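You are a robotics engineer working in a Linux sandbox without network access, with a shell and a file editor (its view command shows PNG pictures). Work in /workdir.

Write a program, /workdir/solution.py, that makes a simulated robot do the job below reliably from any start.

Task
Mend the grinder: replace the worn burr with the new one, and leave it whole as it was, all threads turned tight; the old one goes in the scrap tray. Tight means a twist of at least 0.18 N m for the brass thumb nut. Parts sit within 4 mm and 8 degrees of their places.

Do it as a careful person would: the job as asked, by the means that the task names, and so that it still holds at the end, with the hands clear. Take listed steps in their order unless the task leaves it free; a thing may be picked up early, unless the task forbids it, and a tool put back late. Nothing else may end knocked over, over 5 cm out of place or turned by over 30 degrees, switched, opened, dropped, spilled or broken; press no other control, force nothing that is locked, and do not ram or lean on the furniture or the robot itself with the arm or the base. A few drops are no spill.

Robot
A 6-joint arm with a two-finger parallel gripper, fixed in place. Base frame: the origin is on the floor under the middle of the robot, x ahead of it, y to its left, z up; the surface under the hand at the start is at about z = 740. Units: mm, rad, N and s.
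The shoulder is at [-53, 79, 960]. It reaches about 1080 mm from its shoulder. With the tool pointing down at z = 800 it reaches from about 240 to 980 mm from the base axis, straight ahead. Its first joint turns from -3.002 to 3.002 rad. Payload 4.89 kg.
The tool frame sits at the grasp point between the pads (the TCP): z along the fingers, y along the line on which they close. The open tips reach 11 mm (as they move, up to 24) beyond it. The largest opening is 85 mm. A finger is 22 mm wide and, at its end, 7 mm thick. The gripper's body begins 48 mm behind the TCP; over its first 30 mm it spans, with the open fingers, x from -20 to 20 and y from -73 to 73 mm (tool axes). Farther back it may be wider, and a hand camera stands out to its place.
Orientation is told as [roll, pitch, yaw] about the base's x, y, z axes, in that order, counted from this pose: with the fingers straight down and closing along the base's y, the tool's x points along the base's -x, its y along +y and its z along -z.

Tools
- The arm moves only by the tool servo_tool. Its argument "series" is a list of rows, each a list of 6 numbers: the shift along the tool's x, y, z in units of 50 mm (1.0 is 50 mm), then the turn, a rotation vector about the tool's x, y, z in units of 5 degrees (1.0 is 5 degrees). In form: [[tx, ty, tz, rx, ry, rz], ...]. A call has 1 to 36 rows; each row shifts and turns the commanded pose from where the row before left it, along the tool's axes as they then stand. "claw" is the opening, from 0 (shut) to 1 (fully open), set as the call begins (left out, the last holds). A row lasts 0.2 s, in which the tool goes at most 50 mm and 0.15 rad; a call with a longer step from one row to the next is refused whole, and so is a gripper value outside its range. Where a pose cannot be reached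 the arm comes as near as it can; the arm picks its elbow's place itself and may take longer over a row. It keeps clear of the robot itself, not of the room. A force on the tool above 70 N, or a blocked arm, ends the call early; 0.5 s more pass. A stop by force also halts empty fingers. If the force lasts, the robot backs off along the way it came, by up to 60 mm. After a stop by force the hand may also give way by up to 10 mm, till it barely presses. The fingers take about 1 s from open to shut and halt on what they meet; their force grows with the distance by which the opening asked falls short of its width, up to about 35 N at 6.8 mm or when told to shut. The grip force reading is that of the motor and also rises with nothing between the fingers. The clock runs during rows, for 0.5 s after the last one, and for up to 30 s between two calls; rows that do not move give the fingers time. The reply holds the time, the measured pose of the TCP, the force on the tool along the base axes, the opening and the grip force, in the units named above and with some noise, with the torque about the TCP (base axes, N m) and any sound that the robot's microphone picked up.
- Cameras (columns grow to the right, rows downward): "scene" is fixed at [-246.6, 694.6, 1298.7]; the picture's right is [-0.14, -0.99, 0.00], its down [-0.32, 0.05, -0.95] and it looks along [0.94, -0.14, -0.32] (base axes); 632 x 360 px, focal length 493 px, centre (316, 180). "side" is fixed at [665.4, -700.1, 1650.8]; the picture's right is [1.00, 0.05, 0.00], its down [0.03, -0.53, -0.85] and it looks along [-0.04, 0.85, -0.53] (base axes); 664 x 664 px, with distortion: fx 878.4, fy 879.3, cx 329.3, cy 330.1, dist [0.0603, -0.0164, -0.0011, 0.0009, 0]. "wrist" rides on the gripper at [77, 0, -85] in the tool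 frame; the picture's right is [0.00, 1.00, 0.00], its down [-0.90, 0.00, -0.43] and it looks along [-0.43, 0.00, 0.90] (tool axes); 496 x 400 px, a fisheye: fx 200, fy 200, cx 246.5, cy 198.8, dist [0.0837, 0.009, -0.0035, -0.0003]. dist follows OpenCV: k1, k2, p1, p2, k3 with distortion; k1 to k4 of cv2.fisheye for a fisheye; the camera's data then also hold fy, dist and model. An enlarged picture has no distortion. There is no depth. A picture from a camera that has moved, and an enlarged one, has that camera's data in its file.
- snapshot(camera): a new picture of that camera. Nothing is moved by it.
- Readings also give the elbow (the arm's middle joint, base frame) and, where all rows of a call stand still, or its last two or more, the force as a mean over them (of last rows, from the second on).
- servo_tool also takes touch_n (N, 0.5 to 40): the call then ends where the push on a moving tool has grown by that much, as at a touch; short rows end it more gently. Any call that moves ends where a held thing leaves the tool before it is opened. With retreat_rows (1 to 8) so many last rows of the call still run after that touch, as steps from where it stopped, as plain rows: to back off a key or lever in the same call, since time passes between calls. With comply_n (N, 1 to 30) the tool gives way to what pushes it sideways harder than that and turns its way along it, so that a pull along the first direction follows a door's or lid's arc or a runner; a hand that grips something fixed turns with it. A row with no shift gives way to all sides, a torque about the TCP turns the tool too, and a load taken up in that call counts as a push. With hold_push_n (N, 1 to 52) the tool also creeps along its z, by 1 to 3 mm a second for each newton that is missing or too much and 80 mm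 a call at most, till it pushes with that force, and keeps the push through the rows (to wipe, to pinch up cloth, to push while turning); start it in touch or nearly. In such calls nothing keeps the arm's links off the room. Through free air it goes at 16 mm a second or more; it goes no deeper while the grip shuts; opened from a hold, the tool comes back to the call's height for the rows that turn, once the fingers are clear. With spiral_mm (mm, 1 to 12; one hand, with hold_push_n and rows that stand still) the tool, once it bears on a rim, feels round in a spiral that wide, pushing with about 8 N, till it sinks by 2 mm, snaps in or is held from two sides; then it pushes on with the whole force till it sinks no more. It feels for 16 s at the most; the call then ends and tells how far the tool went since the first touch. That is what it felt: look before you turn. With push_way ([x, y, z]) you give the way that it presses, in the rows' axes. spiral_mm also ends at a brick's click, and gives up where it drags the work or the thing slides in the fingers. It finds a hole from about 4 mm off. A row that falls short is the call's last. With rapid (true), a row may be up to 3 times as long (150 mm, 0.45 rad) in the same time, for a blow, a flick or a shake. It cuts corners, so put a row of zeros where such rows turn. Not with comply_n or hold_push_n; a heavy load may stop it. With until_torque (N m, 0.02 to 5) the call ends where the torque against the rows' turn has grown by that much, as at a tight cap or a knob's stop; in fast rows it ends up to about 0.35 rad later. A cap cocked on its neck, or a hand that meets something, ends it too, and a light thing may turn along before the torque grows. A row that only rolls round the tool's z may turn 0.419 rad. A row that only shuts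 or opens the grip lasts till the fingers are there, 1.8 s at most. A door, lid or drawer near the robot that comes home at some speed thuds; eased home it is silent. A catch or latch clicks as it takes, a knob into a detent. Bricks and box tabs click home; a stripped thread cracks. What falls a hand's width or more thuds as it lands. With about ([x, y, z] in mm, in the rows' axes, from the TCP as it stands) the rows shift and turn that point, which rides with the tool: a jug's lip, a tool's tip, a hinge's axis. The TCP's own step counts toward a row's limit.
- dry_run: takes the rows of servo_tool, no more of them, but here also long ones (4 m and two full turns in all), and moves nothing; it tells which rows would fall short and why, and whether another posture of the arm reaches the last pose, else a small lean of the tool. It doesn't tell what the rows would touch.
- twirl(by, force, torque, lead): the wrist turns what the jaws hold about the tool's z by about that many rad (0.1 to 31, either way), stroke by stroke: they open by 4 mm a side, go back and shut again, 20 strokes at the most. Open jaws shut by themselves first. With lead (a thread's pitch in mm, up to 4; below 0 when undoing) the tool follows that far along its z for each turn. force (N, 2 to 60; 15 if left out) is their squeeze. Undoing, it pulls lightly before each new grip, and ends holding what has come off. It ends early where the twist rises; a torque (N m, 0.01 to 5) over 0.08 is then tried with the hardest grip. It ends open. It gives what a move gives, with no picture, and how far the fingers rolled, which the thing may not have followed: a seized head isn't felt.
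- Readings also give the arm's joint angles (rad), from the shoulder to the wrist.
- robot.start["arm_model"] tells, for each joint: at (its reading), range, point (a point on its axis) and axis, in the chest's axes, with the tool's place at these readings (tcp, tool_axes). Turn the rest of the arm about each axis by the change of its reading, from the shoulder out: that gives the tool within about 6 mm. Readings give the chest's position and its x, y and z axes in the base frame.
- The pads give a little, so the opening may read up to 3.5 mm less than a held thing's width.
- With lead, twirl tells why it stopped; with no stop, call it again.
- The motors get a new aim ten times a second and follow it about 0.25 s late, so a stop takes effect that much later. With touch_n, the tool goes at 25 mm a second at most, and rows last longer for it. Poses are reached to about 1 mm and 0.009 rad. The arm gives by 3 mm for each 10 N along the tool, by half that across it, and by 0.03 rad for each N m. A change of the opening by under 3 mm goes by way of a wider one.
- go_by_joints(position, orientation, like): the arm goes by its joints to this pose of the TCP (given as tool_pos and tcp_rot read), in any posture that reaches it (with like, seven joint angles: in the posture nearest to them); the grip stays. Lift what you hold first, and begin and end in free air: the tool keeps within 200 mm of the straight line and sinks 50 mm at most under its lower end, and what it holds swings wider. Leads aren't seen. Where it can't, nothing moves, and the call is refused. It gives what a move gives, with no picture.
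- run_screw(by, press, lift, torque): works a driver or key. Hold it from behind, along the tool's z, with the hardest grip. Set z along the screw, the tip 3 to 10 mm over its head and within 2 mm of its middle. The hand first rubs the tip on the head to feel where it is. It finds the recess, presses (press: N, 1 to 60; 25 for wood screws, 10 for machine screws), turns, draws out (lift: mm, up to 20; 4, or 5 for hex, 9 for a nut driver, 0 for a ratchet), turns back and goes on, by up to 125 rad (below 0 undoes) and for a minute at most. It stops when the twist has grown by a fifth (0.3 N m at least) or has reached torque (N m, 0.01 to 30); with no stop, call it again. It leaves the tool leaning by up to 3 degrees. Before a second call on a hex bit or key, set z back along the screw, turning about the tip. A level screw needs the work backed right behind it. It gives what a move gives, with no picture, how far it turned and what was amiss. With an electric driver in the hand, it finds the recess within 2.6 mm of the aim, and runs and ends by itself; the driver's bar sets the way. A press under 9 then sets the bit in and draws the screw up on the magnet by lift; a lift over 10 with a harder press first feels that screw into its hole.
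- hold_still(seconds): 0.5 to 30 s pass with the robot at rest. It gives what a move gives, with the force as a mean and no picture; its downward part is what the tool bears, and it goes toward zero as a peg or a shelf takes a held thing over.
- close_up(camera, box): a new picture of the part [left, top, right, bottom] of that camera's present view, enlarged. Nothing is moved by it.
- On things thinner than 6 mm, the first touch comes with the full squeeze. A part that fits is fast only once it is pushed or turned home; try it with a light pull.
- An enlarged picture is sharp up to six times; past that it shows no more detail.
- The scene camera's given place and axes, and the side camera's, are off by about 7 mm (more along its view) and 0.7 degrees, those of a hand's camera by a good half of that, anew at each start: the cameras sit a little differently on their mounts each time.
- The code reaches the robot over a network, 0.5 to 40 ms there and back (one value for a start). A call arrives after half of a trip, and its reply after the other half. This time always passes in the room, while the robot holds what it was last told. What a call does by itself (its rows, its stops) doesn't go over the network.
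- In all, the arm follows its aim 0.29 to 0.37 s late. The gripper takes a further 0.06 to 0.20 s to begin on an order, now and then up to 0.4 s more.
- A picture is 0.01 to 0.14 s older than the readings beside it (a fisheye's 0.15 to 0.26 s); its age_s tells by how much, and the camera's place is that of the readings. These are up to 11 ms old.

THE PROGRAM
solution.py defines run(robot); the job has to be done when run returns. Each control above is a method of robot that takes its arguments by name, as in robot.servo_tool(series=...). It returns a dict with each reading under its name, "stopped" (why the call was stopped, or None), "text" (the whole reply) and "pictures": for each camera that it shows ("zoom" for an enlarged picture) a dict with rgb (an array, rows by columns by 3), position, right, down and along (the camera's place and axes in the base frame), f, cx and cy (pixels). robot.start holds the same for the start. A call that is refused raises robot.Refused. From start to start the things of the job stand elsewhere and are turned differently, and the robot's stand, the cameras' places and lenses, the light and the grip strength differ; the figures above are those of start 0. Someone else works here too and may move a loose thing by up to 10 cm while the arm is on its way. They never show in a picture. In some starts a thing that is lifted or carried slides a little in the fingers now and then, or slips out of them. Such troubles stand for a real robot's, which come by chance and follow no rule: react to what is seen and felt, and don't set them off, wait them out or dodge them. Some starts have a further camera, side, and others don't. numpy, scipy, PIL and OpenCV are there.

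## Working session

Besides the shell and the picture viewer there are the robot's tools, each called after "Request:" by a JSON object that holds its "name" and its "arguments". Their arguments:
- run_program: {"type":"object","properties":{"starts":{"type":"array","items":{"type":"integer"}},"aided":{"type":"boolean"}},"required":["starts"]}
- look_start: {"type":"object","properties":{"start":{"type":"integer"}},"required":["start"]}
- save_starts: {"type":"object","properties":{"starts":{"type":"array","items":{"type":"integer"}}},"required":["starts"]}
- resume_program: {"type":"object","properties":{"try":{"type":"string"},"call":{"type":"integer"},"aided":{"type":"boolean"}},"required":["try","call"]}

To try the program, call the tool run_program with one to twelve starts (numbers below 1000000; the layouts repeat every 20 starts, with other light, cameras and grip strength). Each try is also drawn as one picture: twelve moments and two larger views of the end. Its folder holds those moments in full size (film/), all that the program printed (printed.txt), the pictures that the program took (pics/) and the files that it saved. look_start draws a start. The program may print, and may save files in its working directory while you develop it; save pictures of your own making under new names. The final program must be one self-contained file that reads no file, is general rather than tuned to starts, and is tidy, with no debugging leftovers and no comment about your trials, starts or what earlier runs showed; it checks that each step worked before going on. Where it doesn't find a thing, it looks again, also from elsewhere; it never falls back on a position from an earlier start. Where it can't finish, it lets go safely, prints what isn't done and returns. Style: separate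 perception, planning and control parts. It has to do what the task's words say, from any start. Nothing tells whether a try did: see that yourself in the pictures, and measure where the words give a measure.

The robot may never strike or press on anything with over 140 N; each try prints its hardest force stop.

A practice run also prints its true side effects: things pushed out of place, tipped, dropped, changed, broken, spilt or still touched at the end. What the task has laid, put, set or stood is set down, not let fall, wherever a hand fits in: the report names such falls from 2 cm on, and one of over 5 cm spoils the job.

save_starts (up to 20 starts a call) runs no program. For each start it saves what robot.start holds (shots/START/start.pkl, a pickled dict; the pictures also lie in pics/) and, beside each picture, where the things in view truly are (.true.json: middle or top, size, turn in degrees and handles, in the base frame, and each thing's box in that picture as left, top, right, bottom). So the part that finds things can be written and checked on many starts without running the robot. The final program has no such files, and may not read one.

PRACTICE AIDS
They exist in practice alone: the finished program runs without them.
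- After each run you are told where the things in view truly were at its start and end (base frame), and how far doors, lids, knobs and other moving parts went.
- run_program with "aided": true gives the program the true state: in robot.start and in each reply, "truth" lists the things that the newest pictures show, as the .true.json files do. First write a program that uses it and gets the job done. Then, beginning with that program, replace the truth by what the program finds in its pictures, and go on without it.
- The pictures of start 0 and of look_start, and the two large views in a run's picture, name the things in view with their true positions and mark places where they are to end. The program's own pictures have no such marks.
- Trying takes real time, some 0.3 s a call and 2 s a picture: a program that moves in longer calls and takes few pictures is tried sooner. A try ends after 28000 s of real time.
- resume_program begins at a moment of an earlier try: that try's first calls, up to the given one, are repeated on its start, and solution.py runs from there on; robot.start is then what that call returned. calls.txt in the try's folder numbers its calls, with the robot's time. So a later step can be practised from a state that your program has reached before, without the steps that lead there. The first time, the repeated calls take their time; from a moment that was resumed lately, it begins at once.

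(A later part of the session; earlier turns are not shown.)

View /tmp/m.png

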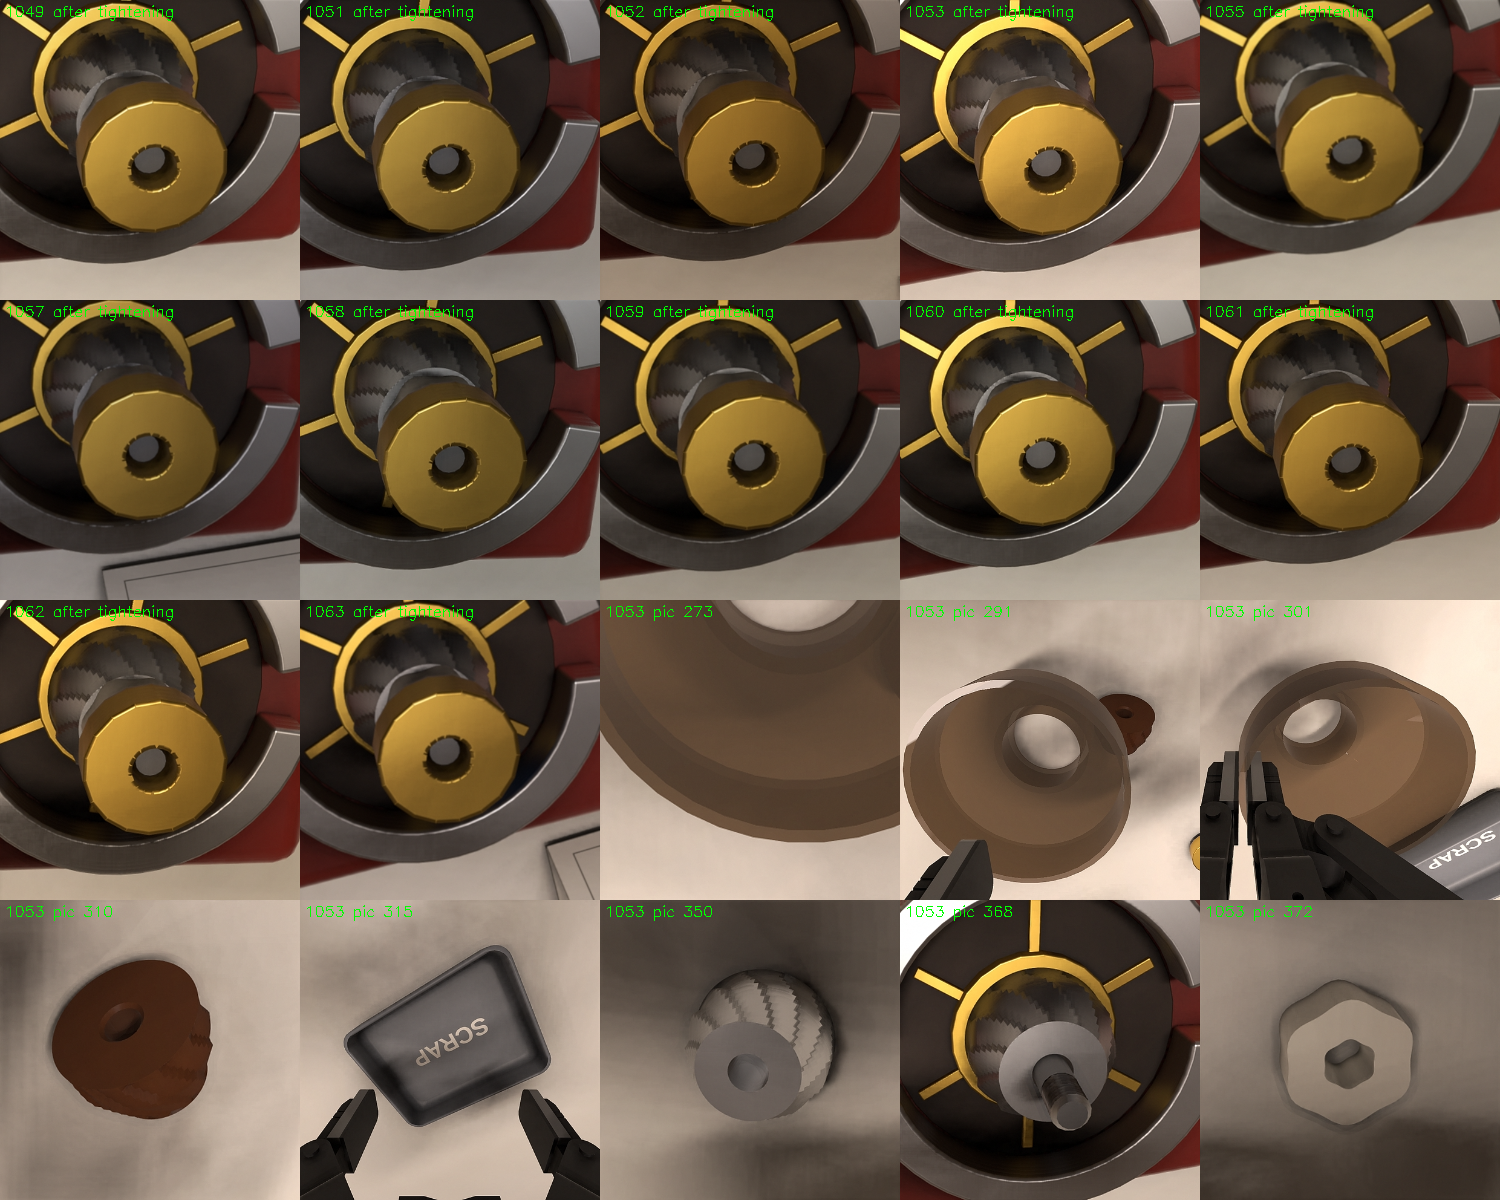

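View /workdir/runs/042_start1057/film.png

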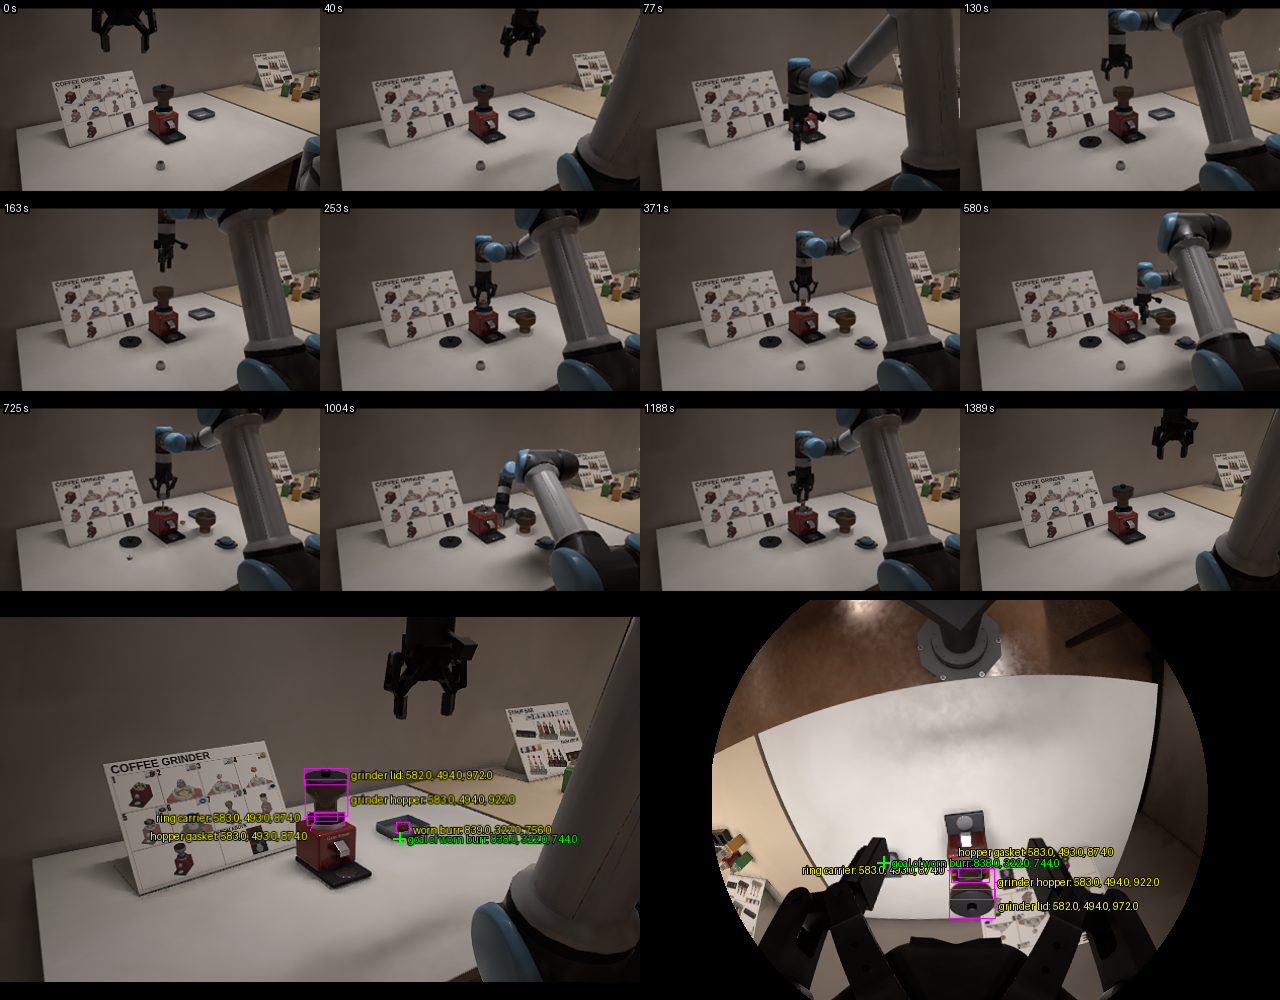

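Request:
{"name": "run_program", "arguments": {"starts": [1064,1065,1066,1067,1068,1070,1074,1076,1080,1082,1093,1098]}}

```text
start 1064: the program ran to its end; ended at 1074 s after 382 calls; force stops 0; side effects: none; picture: runs/043_start1064/film.png
truly, at the start (base frame, mm): new burr middle [472.0, 385.0, 752.0], turned -171.0 degrees; ring carrier middle [654.0, 421.0, 874.0], turned -45.0 degrees; hopper gasket middle [654.0, 421.0, 874.0], turned -45.0 degrees; grinder hopper middle [654.0, 421.0, 922.0], turned -45.0 degrees; grinder lid middle [654.0, 421.0, 972.0], turned -45.0 degrees; scrap tray top [909.0, 251.0, 744.0], turned -45.0 degrees
truly, at the end (base frame, mm): new burr middle [655.0, 421.0, 867.0], turned -171.0 degrees; ring carrier middle [655.0, 421.0, 874.0], turned -45.0 degrees; hopper gasket middle [655.0, 421.0, 874.0], turned -44.0 degrees; grinder hopper middle [656.0, 421.0, 922.0], turned -42.0 degrees; grinder lid middle [656.0, 421.0, 972.0], turned -45.0 degrees; worn burr middle [908.0, 250.0, 756.0], turned -73.0 degrees; scrap tray top [909.0, 251.0, 744.0], turned -45.0 degrees
Done: look the table over.
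Done: take off the lid.
Done: take off the hopper.
Done: take off the ring carrier.
Done: take off the thumb nut.
Done: take off the auger.
Done: put the worn burr in the scrap tray.
Done: fit the new burr.
Done: fit the auger.
Done: fit the thumb nut.
Done: fit the ring carrier.
Done: fit the gasket.
Done: fit the hopper.
Done: fit the lid.

start 1065: the program ran to its end; ended at 1107 s after 396 calls; force stops 0; side effects: none; picture: runs/043_start1065/film.png
truly, at the start (base frame, mm): new burr middle [-13.0, 498.0, 752.0], turned 72.0 degrees; ring carrier middle [165.0, 660.0, 874.0], turned 0.0 degrees; hopper gasket middle [165.0, 660.0, 874.0], turned 0.0 degrees; grinder hopper middle [165.0, 660.0, 922.0], turned 0.0 degrees; grinder lid middle [165.0, 660.0, 972.0], turned 0.0 degrees; scrap tray top [465.0, 720.0, 744.0], turned 0.0 degrees
truly, at the end (base frame, mm): new burr middle [165.0, 660.0, 867.0], turned 57.0 degrees; ring carrier middle [165.0, 658.0, 874.0], turned 0.0 degrees; hopper gasket middle [165.0, 659.0, 874.0], turned 0.0 degrees; grinder hopper middle [165.0, 658.0, 922.0], turned 1.0 degrees; grinder lid middle [165.0, 659.0, 972.0], turned 0.0 degrees; worn burr middle [465.0, 720.0, 756.0], turned -11.0 degrees; scrap tray top [465.0, 720.0, 744.0], turned 0.0 degrees; coffee grinder middle [165.0, 630.0, 821.0], turned 0.0 degrees
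Done: look the table over.
Done: take off the lid.
Done: take off the hopper.
Done: take off the ring carrier.
Trying again: the part slipped out of the fingers.
Done: take off the thumb nut.
Done: take off the auger.
Done: put the worn burr in the scrap tray.
Done: fit the new burr.
Done: fit the auger.
Done: fit the thumb nut.
Done: fit the ring carrier.
Done: fit the gasket.
Done: fit the hopper.
Done: fit the lid.

start 1066: the program ran to its end; ended at 1126 s after 436 calls; force stops 0; side effects: none; picture: runs/043_start1066/film.png
truly, at the start (base frame, mm): new burr middle [522.0, 527.0, 752.0], turned -90.0 degrees; ring carrier middle [619.0, 456.0, 874.0], turned -45.0 degrees; hopper gasket middle [619.0, 456.0, 874.0], turned -45.0 degrees; grinder hopper middle [619.0, 456.0, 922.0], turned -45.0 degrees; grinder lid middle [619.0, 456.0, 972.0], turned -45.0 degrees; scrap tray top [873.0, 287.0, 744.0], turned -45.0 degrees
truly, at the end (base frame, mm): new burr middle [619.0, 457.0, 867.0], turned -41.0 degrees; ring carrier middle [619.0, 455.0, 874.0], turned -45.0 degrees; hopper gasket middle [619.0, 455.0, 874.0], turned -45.0 degrees; grinder hopper middle [619.0, 455.0, 922.0], turned -46.0 degrees; grinder lid middle [618.0, 456.0, 972.0], turned -45.0 degrees; worn burr middle [871.0, 286.0, 756.0], turned -67.0 degrees; scrap tray top [873.0, 287.0, 744.0], turned -45.0 degrees
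Done: look the table over.
Done: take off the lid.
Done: take off the hopper.
Done: take off the ring carrier.
Done: take off the thumb nut.
Done: take off the auger.
Done: put the worn burr in the scrap tray.
Done: fit the new burr.
Done: fit the auger.
Done: fit the thumb nut.
Done: fit the ring carrier.
Done: fit the gasket.
Done: fit the hopper.
Done: fit the lid.

start 1067: the program ran to its end; ended at 1027 s after 367 calls; force stops 0; side effects: none; picture: runs/043_start1067/film.png
truly, at the start (base frame, mm): new burr middle [275.0, 518.0, 752.0], turned 108.0 degrees; ring carrier middle [619.0, 527.0, 874.0], turned -45.0 degrees; hopper gasket middle [619.0, 527.0, 874.0], turned -45.0 degrees; grinder hopper middle [619.0, 527.0, 922.0], turned -45.0 degrees; grinder lid middle [619.0, 527.0, 972.0], turned -45.0 degrees; scrap tray top [873.0, 357.0, 744.0], turned -45.0 degrees
truly, at the end (base frame, mm): new burr middle [619.0, 527.0, 867.0], turned 78.0 degrees; ring carrier middle [620.0, 527.0, 874.0], turned -46.0 degrees; hopper gasket middle [620.0, 527.0, 874.0], turned -48.0 degrees; grinder hopper middle [620.0, 527.0, 922.0], turned -39.0 degrees; grinder lid middle [619.0, 527.0, 972.0], turned -48.0 degrees; worn burr middle [874.0, 357.0, 756.0], turned -60.0 degrees; scrap tray top [873.0, 357.0, 744.0], turned -45.0 degrees
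Done: look the table over.
Done: take off the lid.
Done: take off the hopper.
Done: take off the ring carrier.
Done: take off the thumb nut.
Done: take off the auger.
Done: put the worn burr in the scrap tray.
Done: fit the new burr.
Done: fit the auger.
Done: fit the thumb nut.
Done: fit the ring carrier.
Done: fit the gasket.
Done: fit the hopper.
Done: fit the lid.

start 1068: the program ran to its end; ended at 1044 s after 382 calls; force stops 0; side effects: none; picture: runs/043_start1068/film.png
truly, at the start (base frame, mm): new burr middle [516.0, 215.0, 752.0], turned 1.0 degrees; ring carrier middle [654.0, 350.0, 874.0], turned -45.0 degrees; hopper gasket middle [654.0, 350.0, 874.0], turned -45.0 degrees; grinder hopper middle [654.0, 350.0, 922.0], turned -45.0 degrees; grinder lid middle [654.0, 350.0, 972.0], turned -45.0 degrees; scrap tray top [909.0, 180.0, 744.0], turned -45.0 degrees
truly, at the end (base frame, mm): new burr middle [654.0, 350.0, 867.0], turned 2.0 degrees; ring carrier middle [654.0, 350.0, 874.0], turned -45.0 degrees; hopper gasket middle [654.0, 350.0, 874.0], turned -45.0 degrees; grinder hopper middle [655.0, 350.0, 922.0], turned -44.0 degrees; grinder lid middle [654.0, 350.0, 972.0], turned -45.0 degrees; worn burr middle [908.0, 179.0, 756.0], turned -70.0 degrees; scrap tray top [909.0, 180.0, 744.0], turned -45.0 degrees
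Done: look the table over.
Done: take off the lid.
Done: take off the hopper.
Done: take off the ring carrier.
Done: take off the thumb nut.
Done: take off the auger.
Done: put the worn burr in the scrap tray.
Done: fit the new burr.
Done: fit the auger.
Done: fit the thumb nut.
Done: fit the ring carrier.
Done: fit the gasket.
Done: fit the hopper.
Done: fit the lid.

start 1070: the program ran to its end; ended at 1246 s after 461 calls; force stops 0; side effects: none; picture: runs/043_start1070/film.png
truly, at the start (base frame, mm): new burr middle [292.0, 376.0, 752.0], turned 147.0 degrees; ring carrier middle [548.0, 456.0, 874.0], turned -45.0 degrees; hopper gasket middle [548.0, 456.0, 874.0], turned -45.0 degrees; grinder hopper middle [548.0, 456.0, 922.0], turned -45.0 degrees; grinder lid middle [548.0, 456.0, 972.0], turned -45.0 degrees; scrap tray top [803.0, 286.0, 744.0], turned -45.0 degrees
truly, at the end (base frame, mm): new burr middle [548.0, 456.0, 867.0], turned 132.0 degrees; ring carrier middle [548.0, 456.0, 874.0], turned -45.0 degrees; hopper gasket middle [549.0, 456.0, 874.0], turned -46.0 degrees; grinder hopper middle [548.0, 456.0, 922.0], turned -46.0 degrees; grinder lid middle [548.0, 457.0, 972.0], turned -45.0 degrees; worn burr middle [805.0, 288.0, 756.0], turned -61.0 degrees; scrap tray top [803.0, 286.0, 744.0], turned -45.0 degrees; coffee grinder middle [527.0, 435.0, 821.0], turned -45.0 degrees
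Done: look the table over.
Done: take off the lid.
Done: take off the hopper.
Done: take off the ring carrier.
Done: take off the thumb nut.
Done: take off the auger.
Trying again: something is under the worn burr.
Done: put the worn burr in the scrap tray.
Done: fit the new burr.
Done: fit the auger.
Done: fit the thumb nut.
Trying again: the part slipped out of the fingers.
Done: fit the ring carrier.
Done: fit the gasket.
Done: fit the hopper.
Done: fit the lid.

start 1074: the program ran to its end; ended at 1354 s after 477 calls; force stops 0; side effects: none; picture: runs/043_start1074/film.png
truly, at the start (base frame, mm): new burr middle [556.0, -47.0, 752.0], turned -91.0 degrees; ring carrier middle [660.0, -165.0, 874.0], turned -90.0 degrees; hopper gasket middle [660.0, -165.0, 874.0], turned -90.0 degrees; grinder hopper middle [660.0, -165.0, 922.0], turned -90.0 degrees; grinder lid middle [660.0, -165.0, 972.0], turned -90.0 degrees; scrap tray top [720.0, -465.0, 744.0], turned -90.0 degrees
truly, at the end (base frame, mm): new burr middle [660.0, -166.0, 867.0], turned -102.0 degrees; ring carrier middle [660.0, -166.0, 874.0], turned -90.0 degrees; hopper gasket middle [660.0, -166.0, 874.0], turned -90.0 degrees; grinder hopper middle [660.0, -165.0, 922.0], turned -94.0 degrees; grinder lid middle [660.0, -165.0, 972.0], turned -90.0 degrees; worn burr middle [720.0, -464.0, 756.0], turned -95.0 degrees; scrap tray top [720.0, -465.0, 744.0], turned -90.0 degrees; coffee grinder middle [631.0, -165.0, 821.0], turned -90.0 degrees
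Done: look the table over.
Done: take off the lid.
Done: take off the hopper.
Done: take off the ring carrier.
Trying again: the part slipped out of the fingers.
Done: take off the thumb nut.
Done: take off the auger.
Done: put the worn burr in the scrap tray.
Done: fit the new burr.
Done: fit the auger.
Done: fit the thumb nut.
Done: fit the ring carrier.
Done: fit the gasket.
Trying again: the part slipped out of the fingers.
Done: fit the hopper.
Done: fit the lid.

start 1076: the program ran to its end; ended at 1046 s after 367 calls; force stops 0; side effects: none; picture: runs/043_start1076/film.png
truly, at the start (base frame, mm): new burr middle [406.0, 308.0, 752.0], turned 119.0 degrees; ring carrier middle [689.0, 385.0, 874.0], turned -45.0 degrees; hopper gasket middle [689.0, 385.0, 874.0], turned -45.0 degrees; grinder hopper middle [689.0, 385.0, 922.0], turned -45.0 degrees; grinder lid middle [689.0, 385.0, 972.0], turned -45.0 degrees; scrap tray top [944.0, 216.0, 744.0], turned -45.0 degrees
truly, at the end (base frame, mm): new burr middle [689.0, 385.0, 867.0], turned 104.0 degrees; ring carrier middle [689.0, 386.0, 874.0], turned -46.0 degrees; hopper gasket middle [689.0, 386.0, 874.0], turned -46.0 degrees; grinder hopper middle [690.0, 385.0, 922.0], turned -43.0 degrees; grinder lid middle [689.0, 386.0, 972.0], turned -44.0 degrees; worn burr middle [944.0, 215.0, 756.0], turned -45.0 degrees; scrap tray top [944.0, 216.0, 744.0], turned -45.0 degrees
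Done: look the table over.
Done: take off the lid.
Done: take off the hopper.
Done: take off the ring carrier.
Done: take off the thumb nut.
Done: take off the auger.
Done: put the worn burr in the scrap tray.
Done: fit the new burr.
Done: fit the auger.
Done: fit the thumb nut.
Done: fit the ring carrier.
Done: fit the gasket.
Done: fit the hopper.
Done: fit the lid.

start 1080: the program ran to its end; ended at 1062 s after 350 calls; force stops 0; side effects: none; picture: runs/043_start1080/film.png
truly, at the start (base frame, mm): new burr middle [573.0, 485.0, 752.0], turned -158.0 degrees; ring carrier middle [689.0, 456.0, 874.0], turned -45.0 degrees; hopper gasket middle [689.0, 456.0, 874.0], turned -45.0 degrees; grinder hopper middle [689.0, 456.0, 922.0], turned -45.0 degrees; grinder lid middle [689.0, 456.0, 972.0], turned -45.0 degrees; scrap tray top [944.0, 287.0, 744.0], turned -45.0 degrees
truly, at the end (base frame, mm): new burr middle [690.0, 456.0, 867.0], turned -143.0 degrees; ring carrier middle [690.0, 456.0, 874.0], turned -45.0 degrees; hopper gasket middle [690.0, 456.0, 874.0], turned -45.0 degrees; grinder hopper middle [690.0, 456.0, 922.0], turned -45.0 degrees; grinder lid middle [690.0, 457.0, 972.0], turned -45.0 degrees; worn burr middle [919.0, 283.0, 756.0], turned -24.0 degrees; scrap tray top [944.0, 287.0, 744.0], turned -45.0 degrees
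Done: look the table over.
Done: take off the lid.
Done: take off the hopper.
Done: take off the ring carrier.
Done: take off the thumb nut.
Done: take off the auger.
Done: put the worn burr in the scrap tray.
Done: fit the new burr.
Done: fit the auger.
Done: fit the thumb nut.
Done: fit the ring carrier.
Done: fit the gasket.
Done: fit the hopper.
Done: fit the lid.

start 1082: the program ran to its end; ended at 1020 s after 369 calls; force stops 0; side effects: none; picture: runs/043_start1082/film.png
truly, at the start (base frame, mm): new burr middle [770.0, 105.0, 752.0], turned 81.0 degrees; ring carrier middle [660.0, -15.0, 874.0], turned -90.0 degrees; hopper gasket middle [660.0, -15.0, 874.0], turned -90.0 degrees; grinder hopper middle [660.0, -15.0, 922.0], turned -90.0 degrees; grinder lid middle [660.0, -15.0, 972.0], turned -90.0 degrees; scrap tray top [720.0, -315.0, 744.0], turned -90.0 degrees
truly, at the end (base frame, mm): new burr middle [661.0, -15.0, 867.0], turned 66.0 degrees; ring carrier middle [661.0, -15.0, 874.0], turned -90.0 degrees; hopper gasket middle [661.0, -15.0, 874.0], turned -90.0 degrees; grinder hopper middle [661.0, -16.0, 922.0], turned -91.0 degrees; grinder lid middle [661.0, -15.0, 972.0], turned -91.0 degrees; worn burr middle [720.0, -315.0, 756.0], turned -120.0 degrees; scrap tray top [720.0, -315.0, 744.0], turned -90.0 degrees; coffee grinder middle [631.0, -15.0, 821.0], turned -90.0 degrees
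Done: look the table over.
Done: take off the lid.
Done: take off the hopper.
Done: take off the ring carrier.
Done: take off the thumb nut.
Done: take off the auger.
Done: put the worn burr in the scrap tray.
Done: fit the new burr.
Done: fit the auger.
Done: fit the thumb nut.
Done: fit the ring carrier.
Done: fit the gasket.
Done: fit the hopper.
Done: fit the lid.

start 1093: the program ran to its end; ended at 1084 s after 383 calls; force stops 0; side effects: none; picture: runs/043_start1093/film.png
truly, at the start (base frame, mm): new burr middle [742.0, 546.0, 752.0], turned 80.0 degrees; ring carrier middle [654.0, 421.0, 874.0], turned -45.0 degrees; hopper gasket middle [654.0, 421.0, 874.0], turned -45.0 degrees; grinder hopper middle [654.0, 421.0, 922.0], turned -45.0 degrees; grinder lid middle [654.0, 421.0, 972.0], turned -45.0 degrees; scrap tray top [909.0, 251.0, 744.0], turned -45.0 degrees
truly, at the end (base frame, mm): new burr middle [654.0, 421.0, 867.0], turned 110.0 degrees; ring carrier middle [654.0, 420.0, 874.0], turned -45.0 degrees; hopper gasket middle [654.0, 420.0, 874.0], turned -45.0 degrees; grinder hopper middle [655.0, 421.0, 922.0], turned -44.0 degrees; grinder lid middle [654.0, 421.0, 972.0], turned -46.0 degrees; worn burr middle [908.0, 250.0, 756.0], turned -72.0 degrees; scrap tray top [909.0, 251.0, 744.0], turned -45.0 degrees
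Done: look the table over.
Done: take off the lid.
Done: take off the hopper.
Done: take off the ring carrier.
Done: take off the thumb nut.
Done: take off the auger.
Done: put the worn burr in the scrap tray.
Done: fit the new burr.
Done: fit the auger.
Done: fit the thumb nut.
Done: fit the ring carrier.
Done: fit the gasket.
Done: fit the hopper.
Done: fit the lid.

start 1098: the program ran to its end; ended at 1001 s after 350 calls; force stops 0; side effects: none; picture: runs/043_start1098/film.png
truly, at the start (base frame, mm): new burr middle [625.0, 288.0, 752.0], turned -140.0 degrees; ring carrier middle [660.0, -15.0, 874.0], turned -90.0 degrees; hopper gasket middle [660.0, -15.0, 874.0], turned -90.0 degrees; grinder hopper middle [660.0, -15.0, 922.0], turned -90.0 degrees; grinder lid middle [660.0, -15.0, 972.0], turned -90.0 degrees; scrap tray top [720.0, -315.0, 744.0], turned -90.0 degrees; coffee grinder middle [630.0, -15.0, 821.0], turned -90.0 degrees
truly, at the end (base frame, mm): new burr middle [660.0, -16.0, 867.0], turned -162.0 degrees; ring carrier middle [660.0, -16.0, 874.0], turned -90.0 degrees; hopper gasket middle [660.0, -16.0, 874.0], turned -90.0 degrees; grinder hopper middle [661.0, -15.0, 922.0], turned -92.0 degrees; grinder lid middle [660.0, -16.0, 972.0], turned -100.0 degrees; worn burr middle [721.0, -315.0, 756.0], turned -94.0 degrees; scrap tray top [720.0, -315.0, 744.0], turned -90.0 degrees; coffee grinder middle [630.0, -15.0, 821.0], turned -90.0 degrees
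Done: look the table over.
Trying again: the part slipped out of the fingers.
Done: take off the lid.
Done: take off the hopper.
Done: take off the ring carrier.
Done: take off the thumb nut.
Done: take off the auger.
Done: put the worn burr in the scrap tray.
Done: fit the new burr.
Done: fit the auger.
Done: fit the thumb nut.
Done: fit the ring carrier.
Done: fit the gasket.
Done: fit the hopper.
Done: fit the lid.
```

```bash
cd /workdir; cmp solution.py final_v11.py && echo final; python3 - <<'EOF'
import glob,re,os,cv2,numpy as np
def tile(f,l,s=250):
    im=cv2.resize(cv2.imread(f),(s,s)); cv2.putText(im,l,(4,16),0,0.5,(0,255,0),1); return im
T=[]
for d in sorted(glob.glob('runs/043_*')):
    calls=[l.split() for l in open(d+'/calls.txt') if re.match(r'\s*\d+ ',l)]
    last=max(i for i,c in enumerate(calls) if 'twirl' in c)
    k=sum('close_up' in c for c in calls[:last])
    zs=sorted(glob.glob(d+'/pics/*_zoom.png'))
    T.append(tile(zs[k+1],d[-4:]+' after tightening'))
cv2.imwrite('/tmp/m.png',np.vstack([np.hstack(T[i:i+6]) for i in range(0,12,6)]))
for s in (1070,1066):
    zs=sorted(glob.glob('runs/043_start%d/pics/*_zoom.png'%s))[12:]
    T=[tile(f,os.path.basename(f)[:3],125) for f in zs]; T+=[T[0]*0]*(-len(T)%12)
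    cv2.imwrite('/tmp/m%d.png'%s,np.vstack([np.hstack(T[i:i+12]) for i in range(0,len(T),12)]))
EOF
```

```text
final
```

View /tmp/m.png

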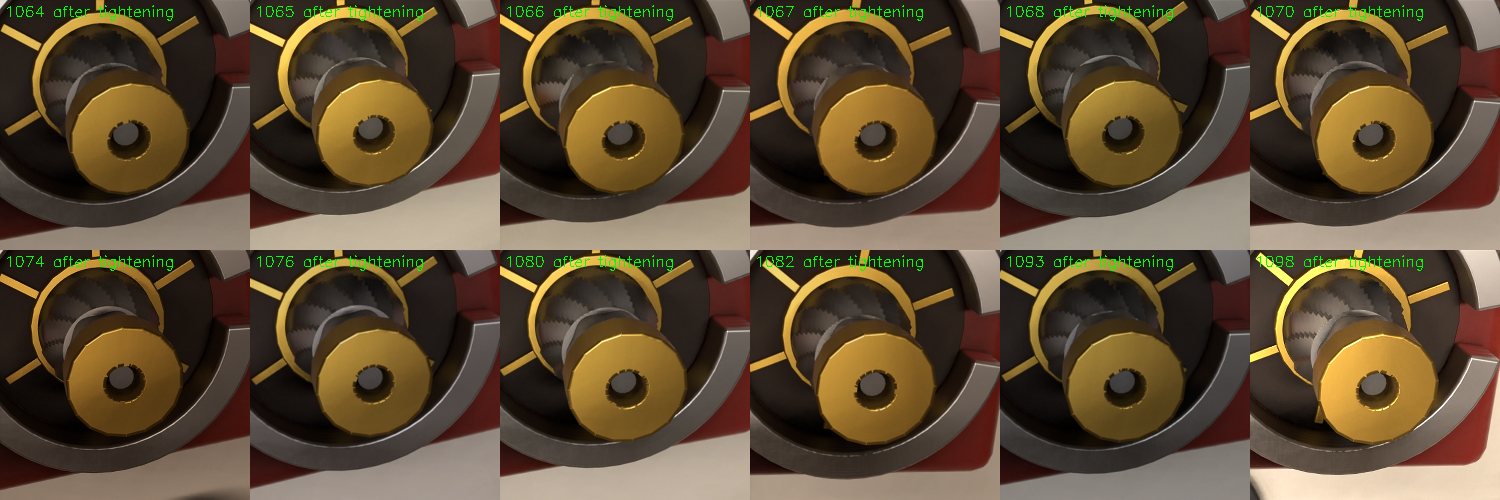

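View /tmp/m1070.png

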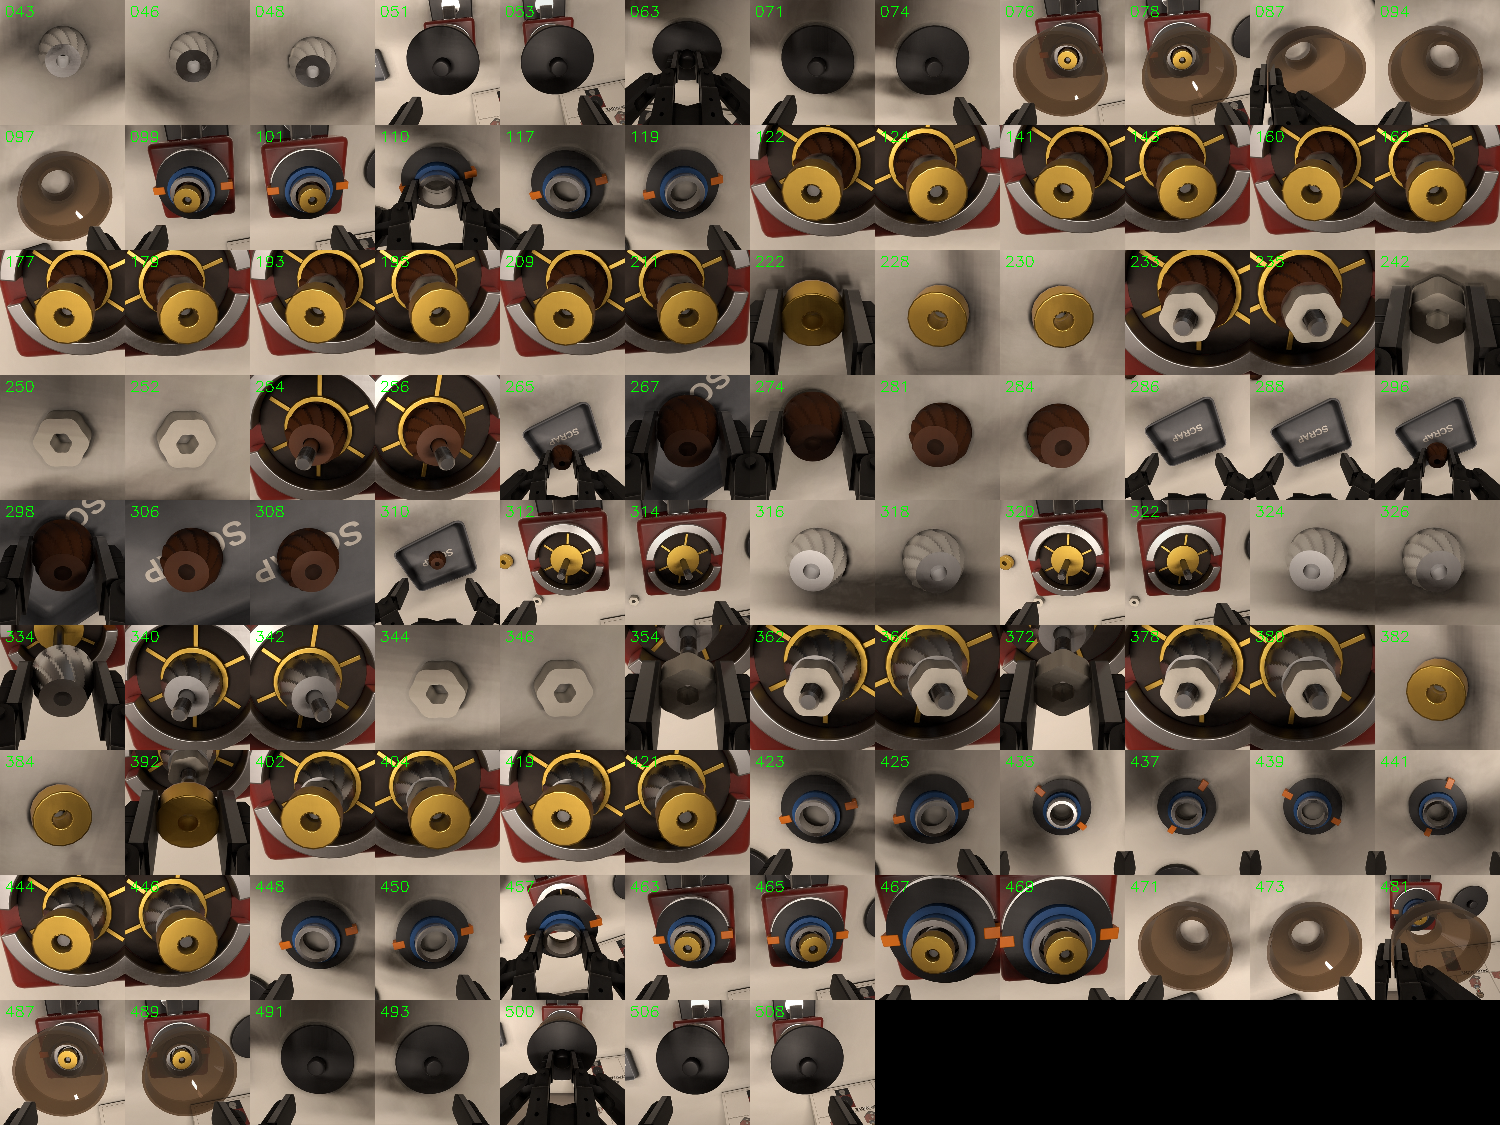

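View /tmp/m1066.png

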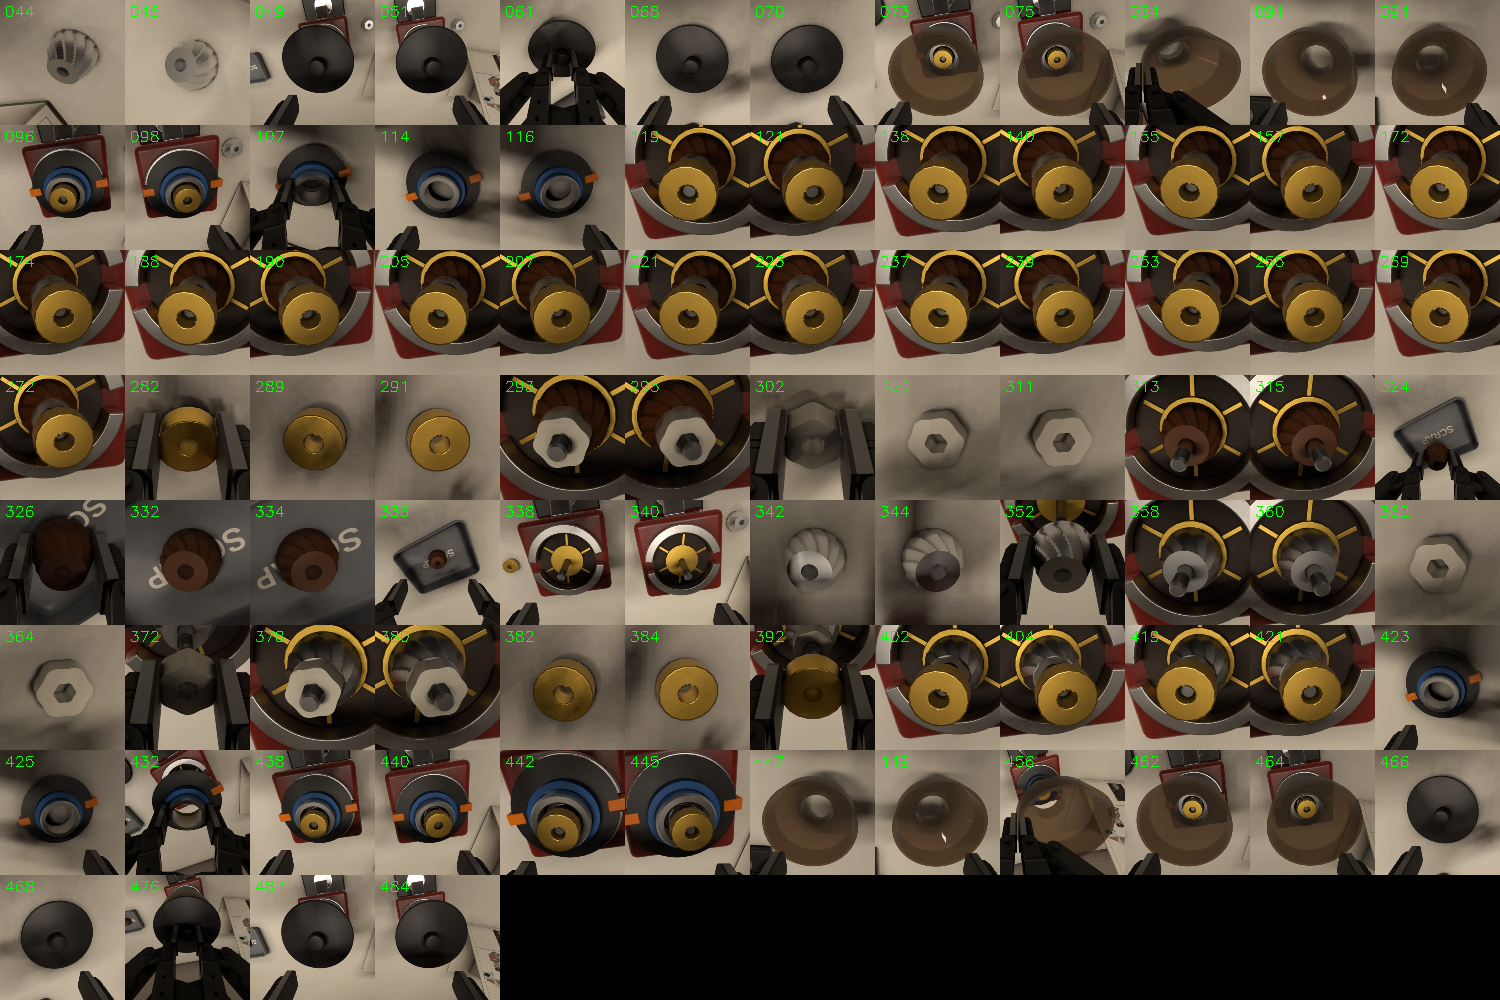

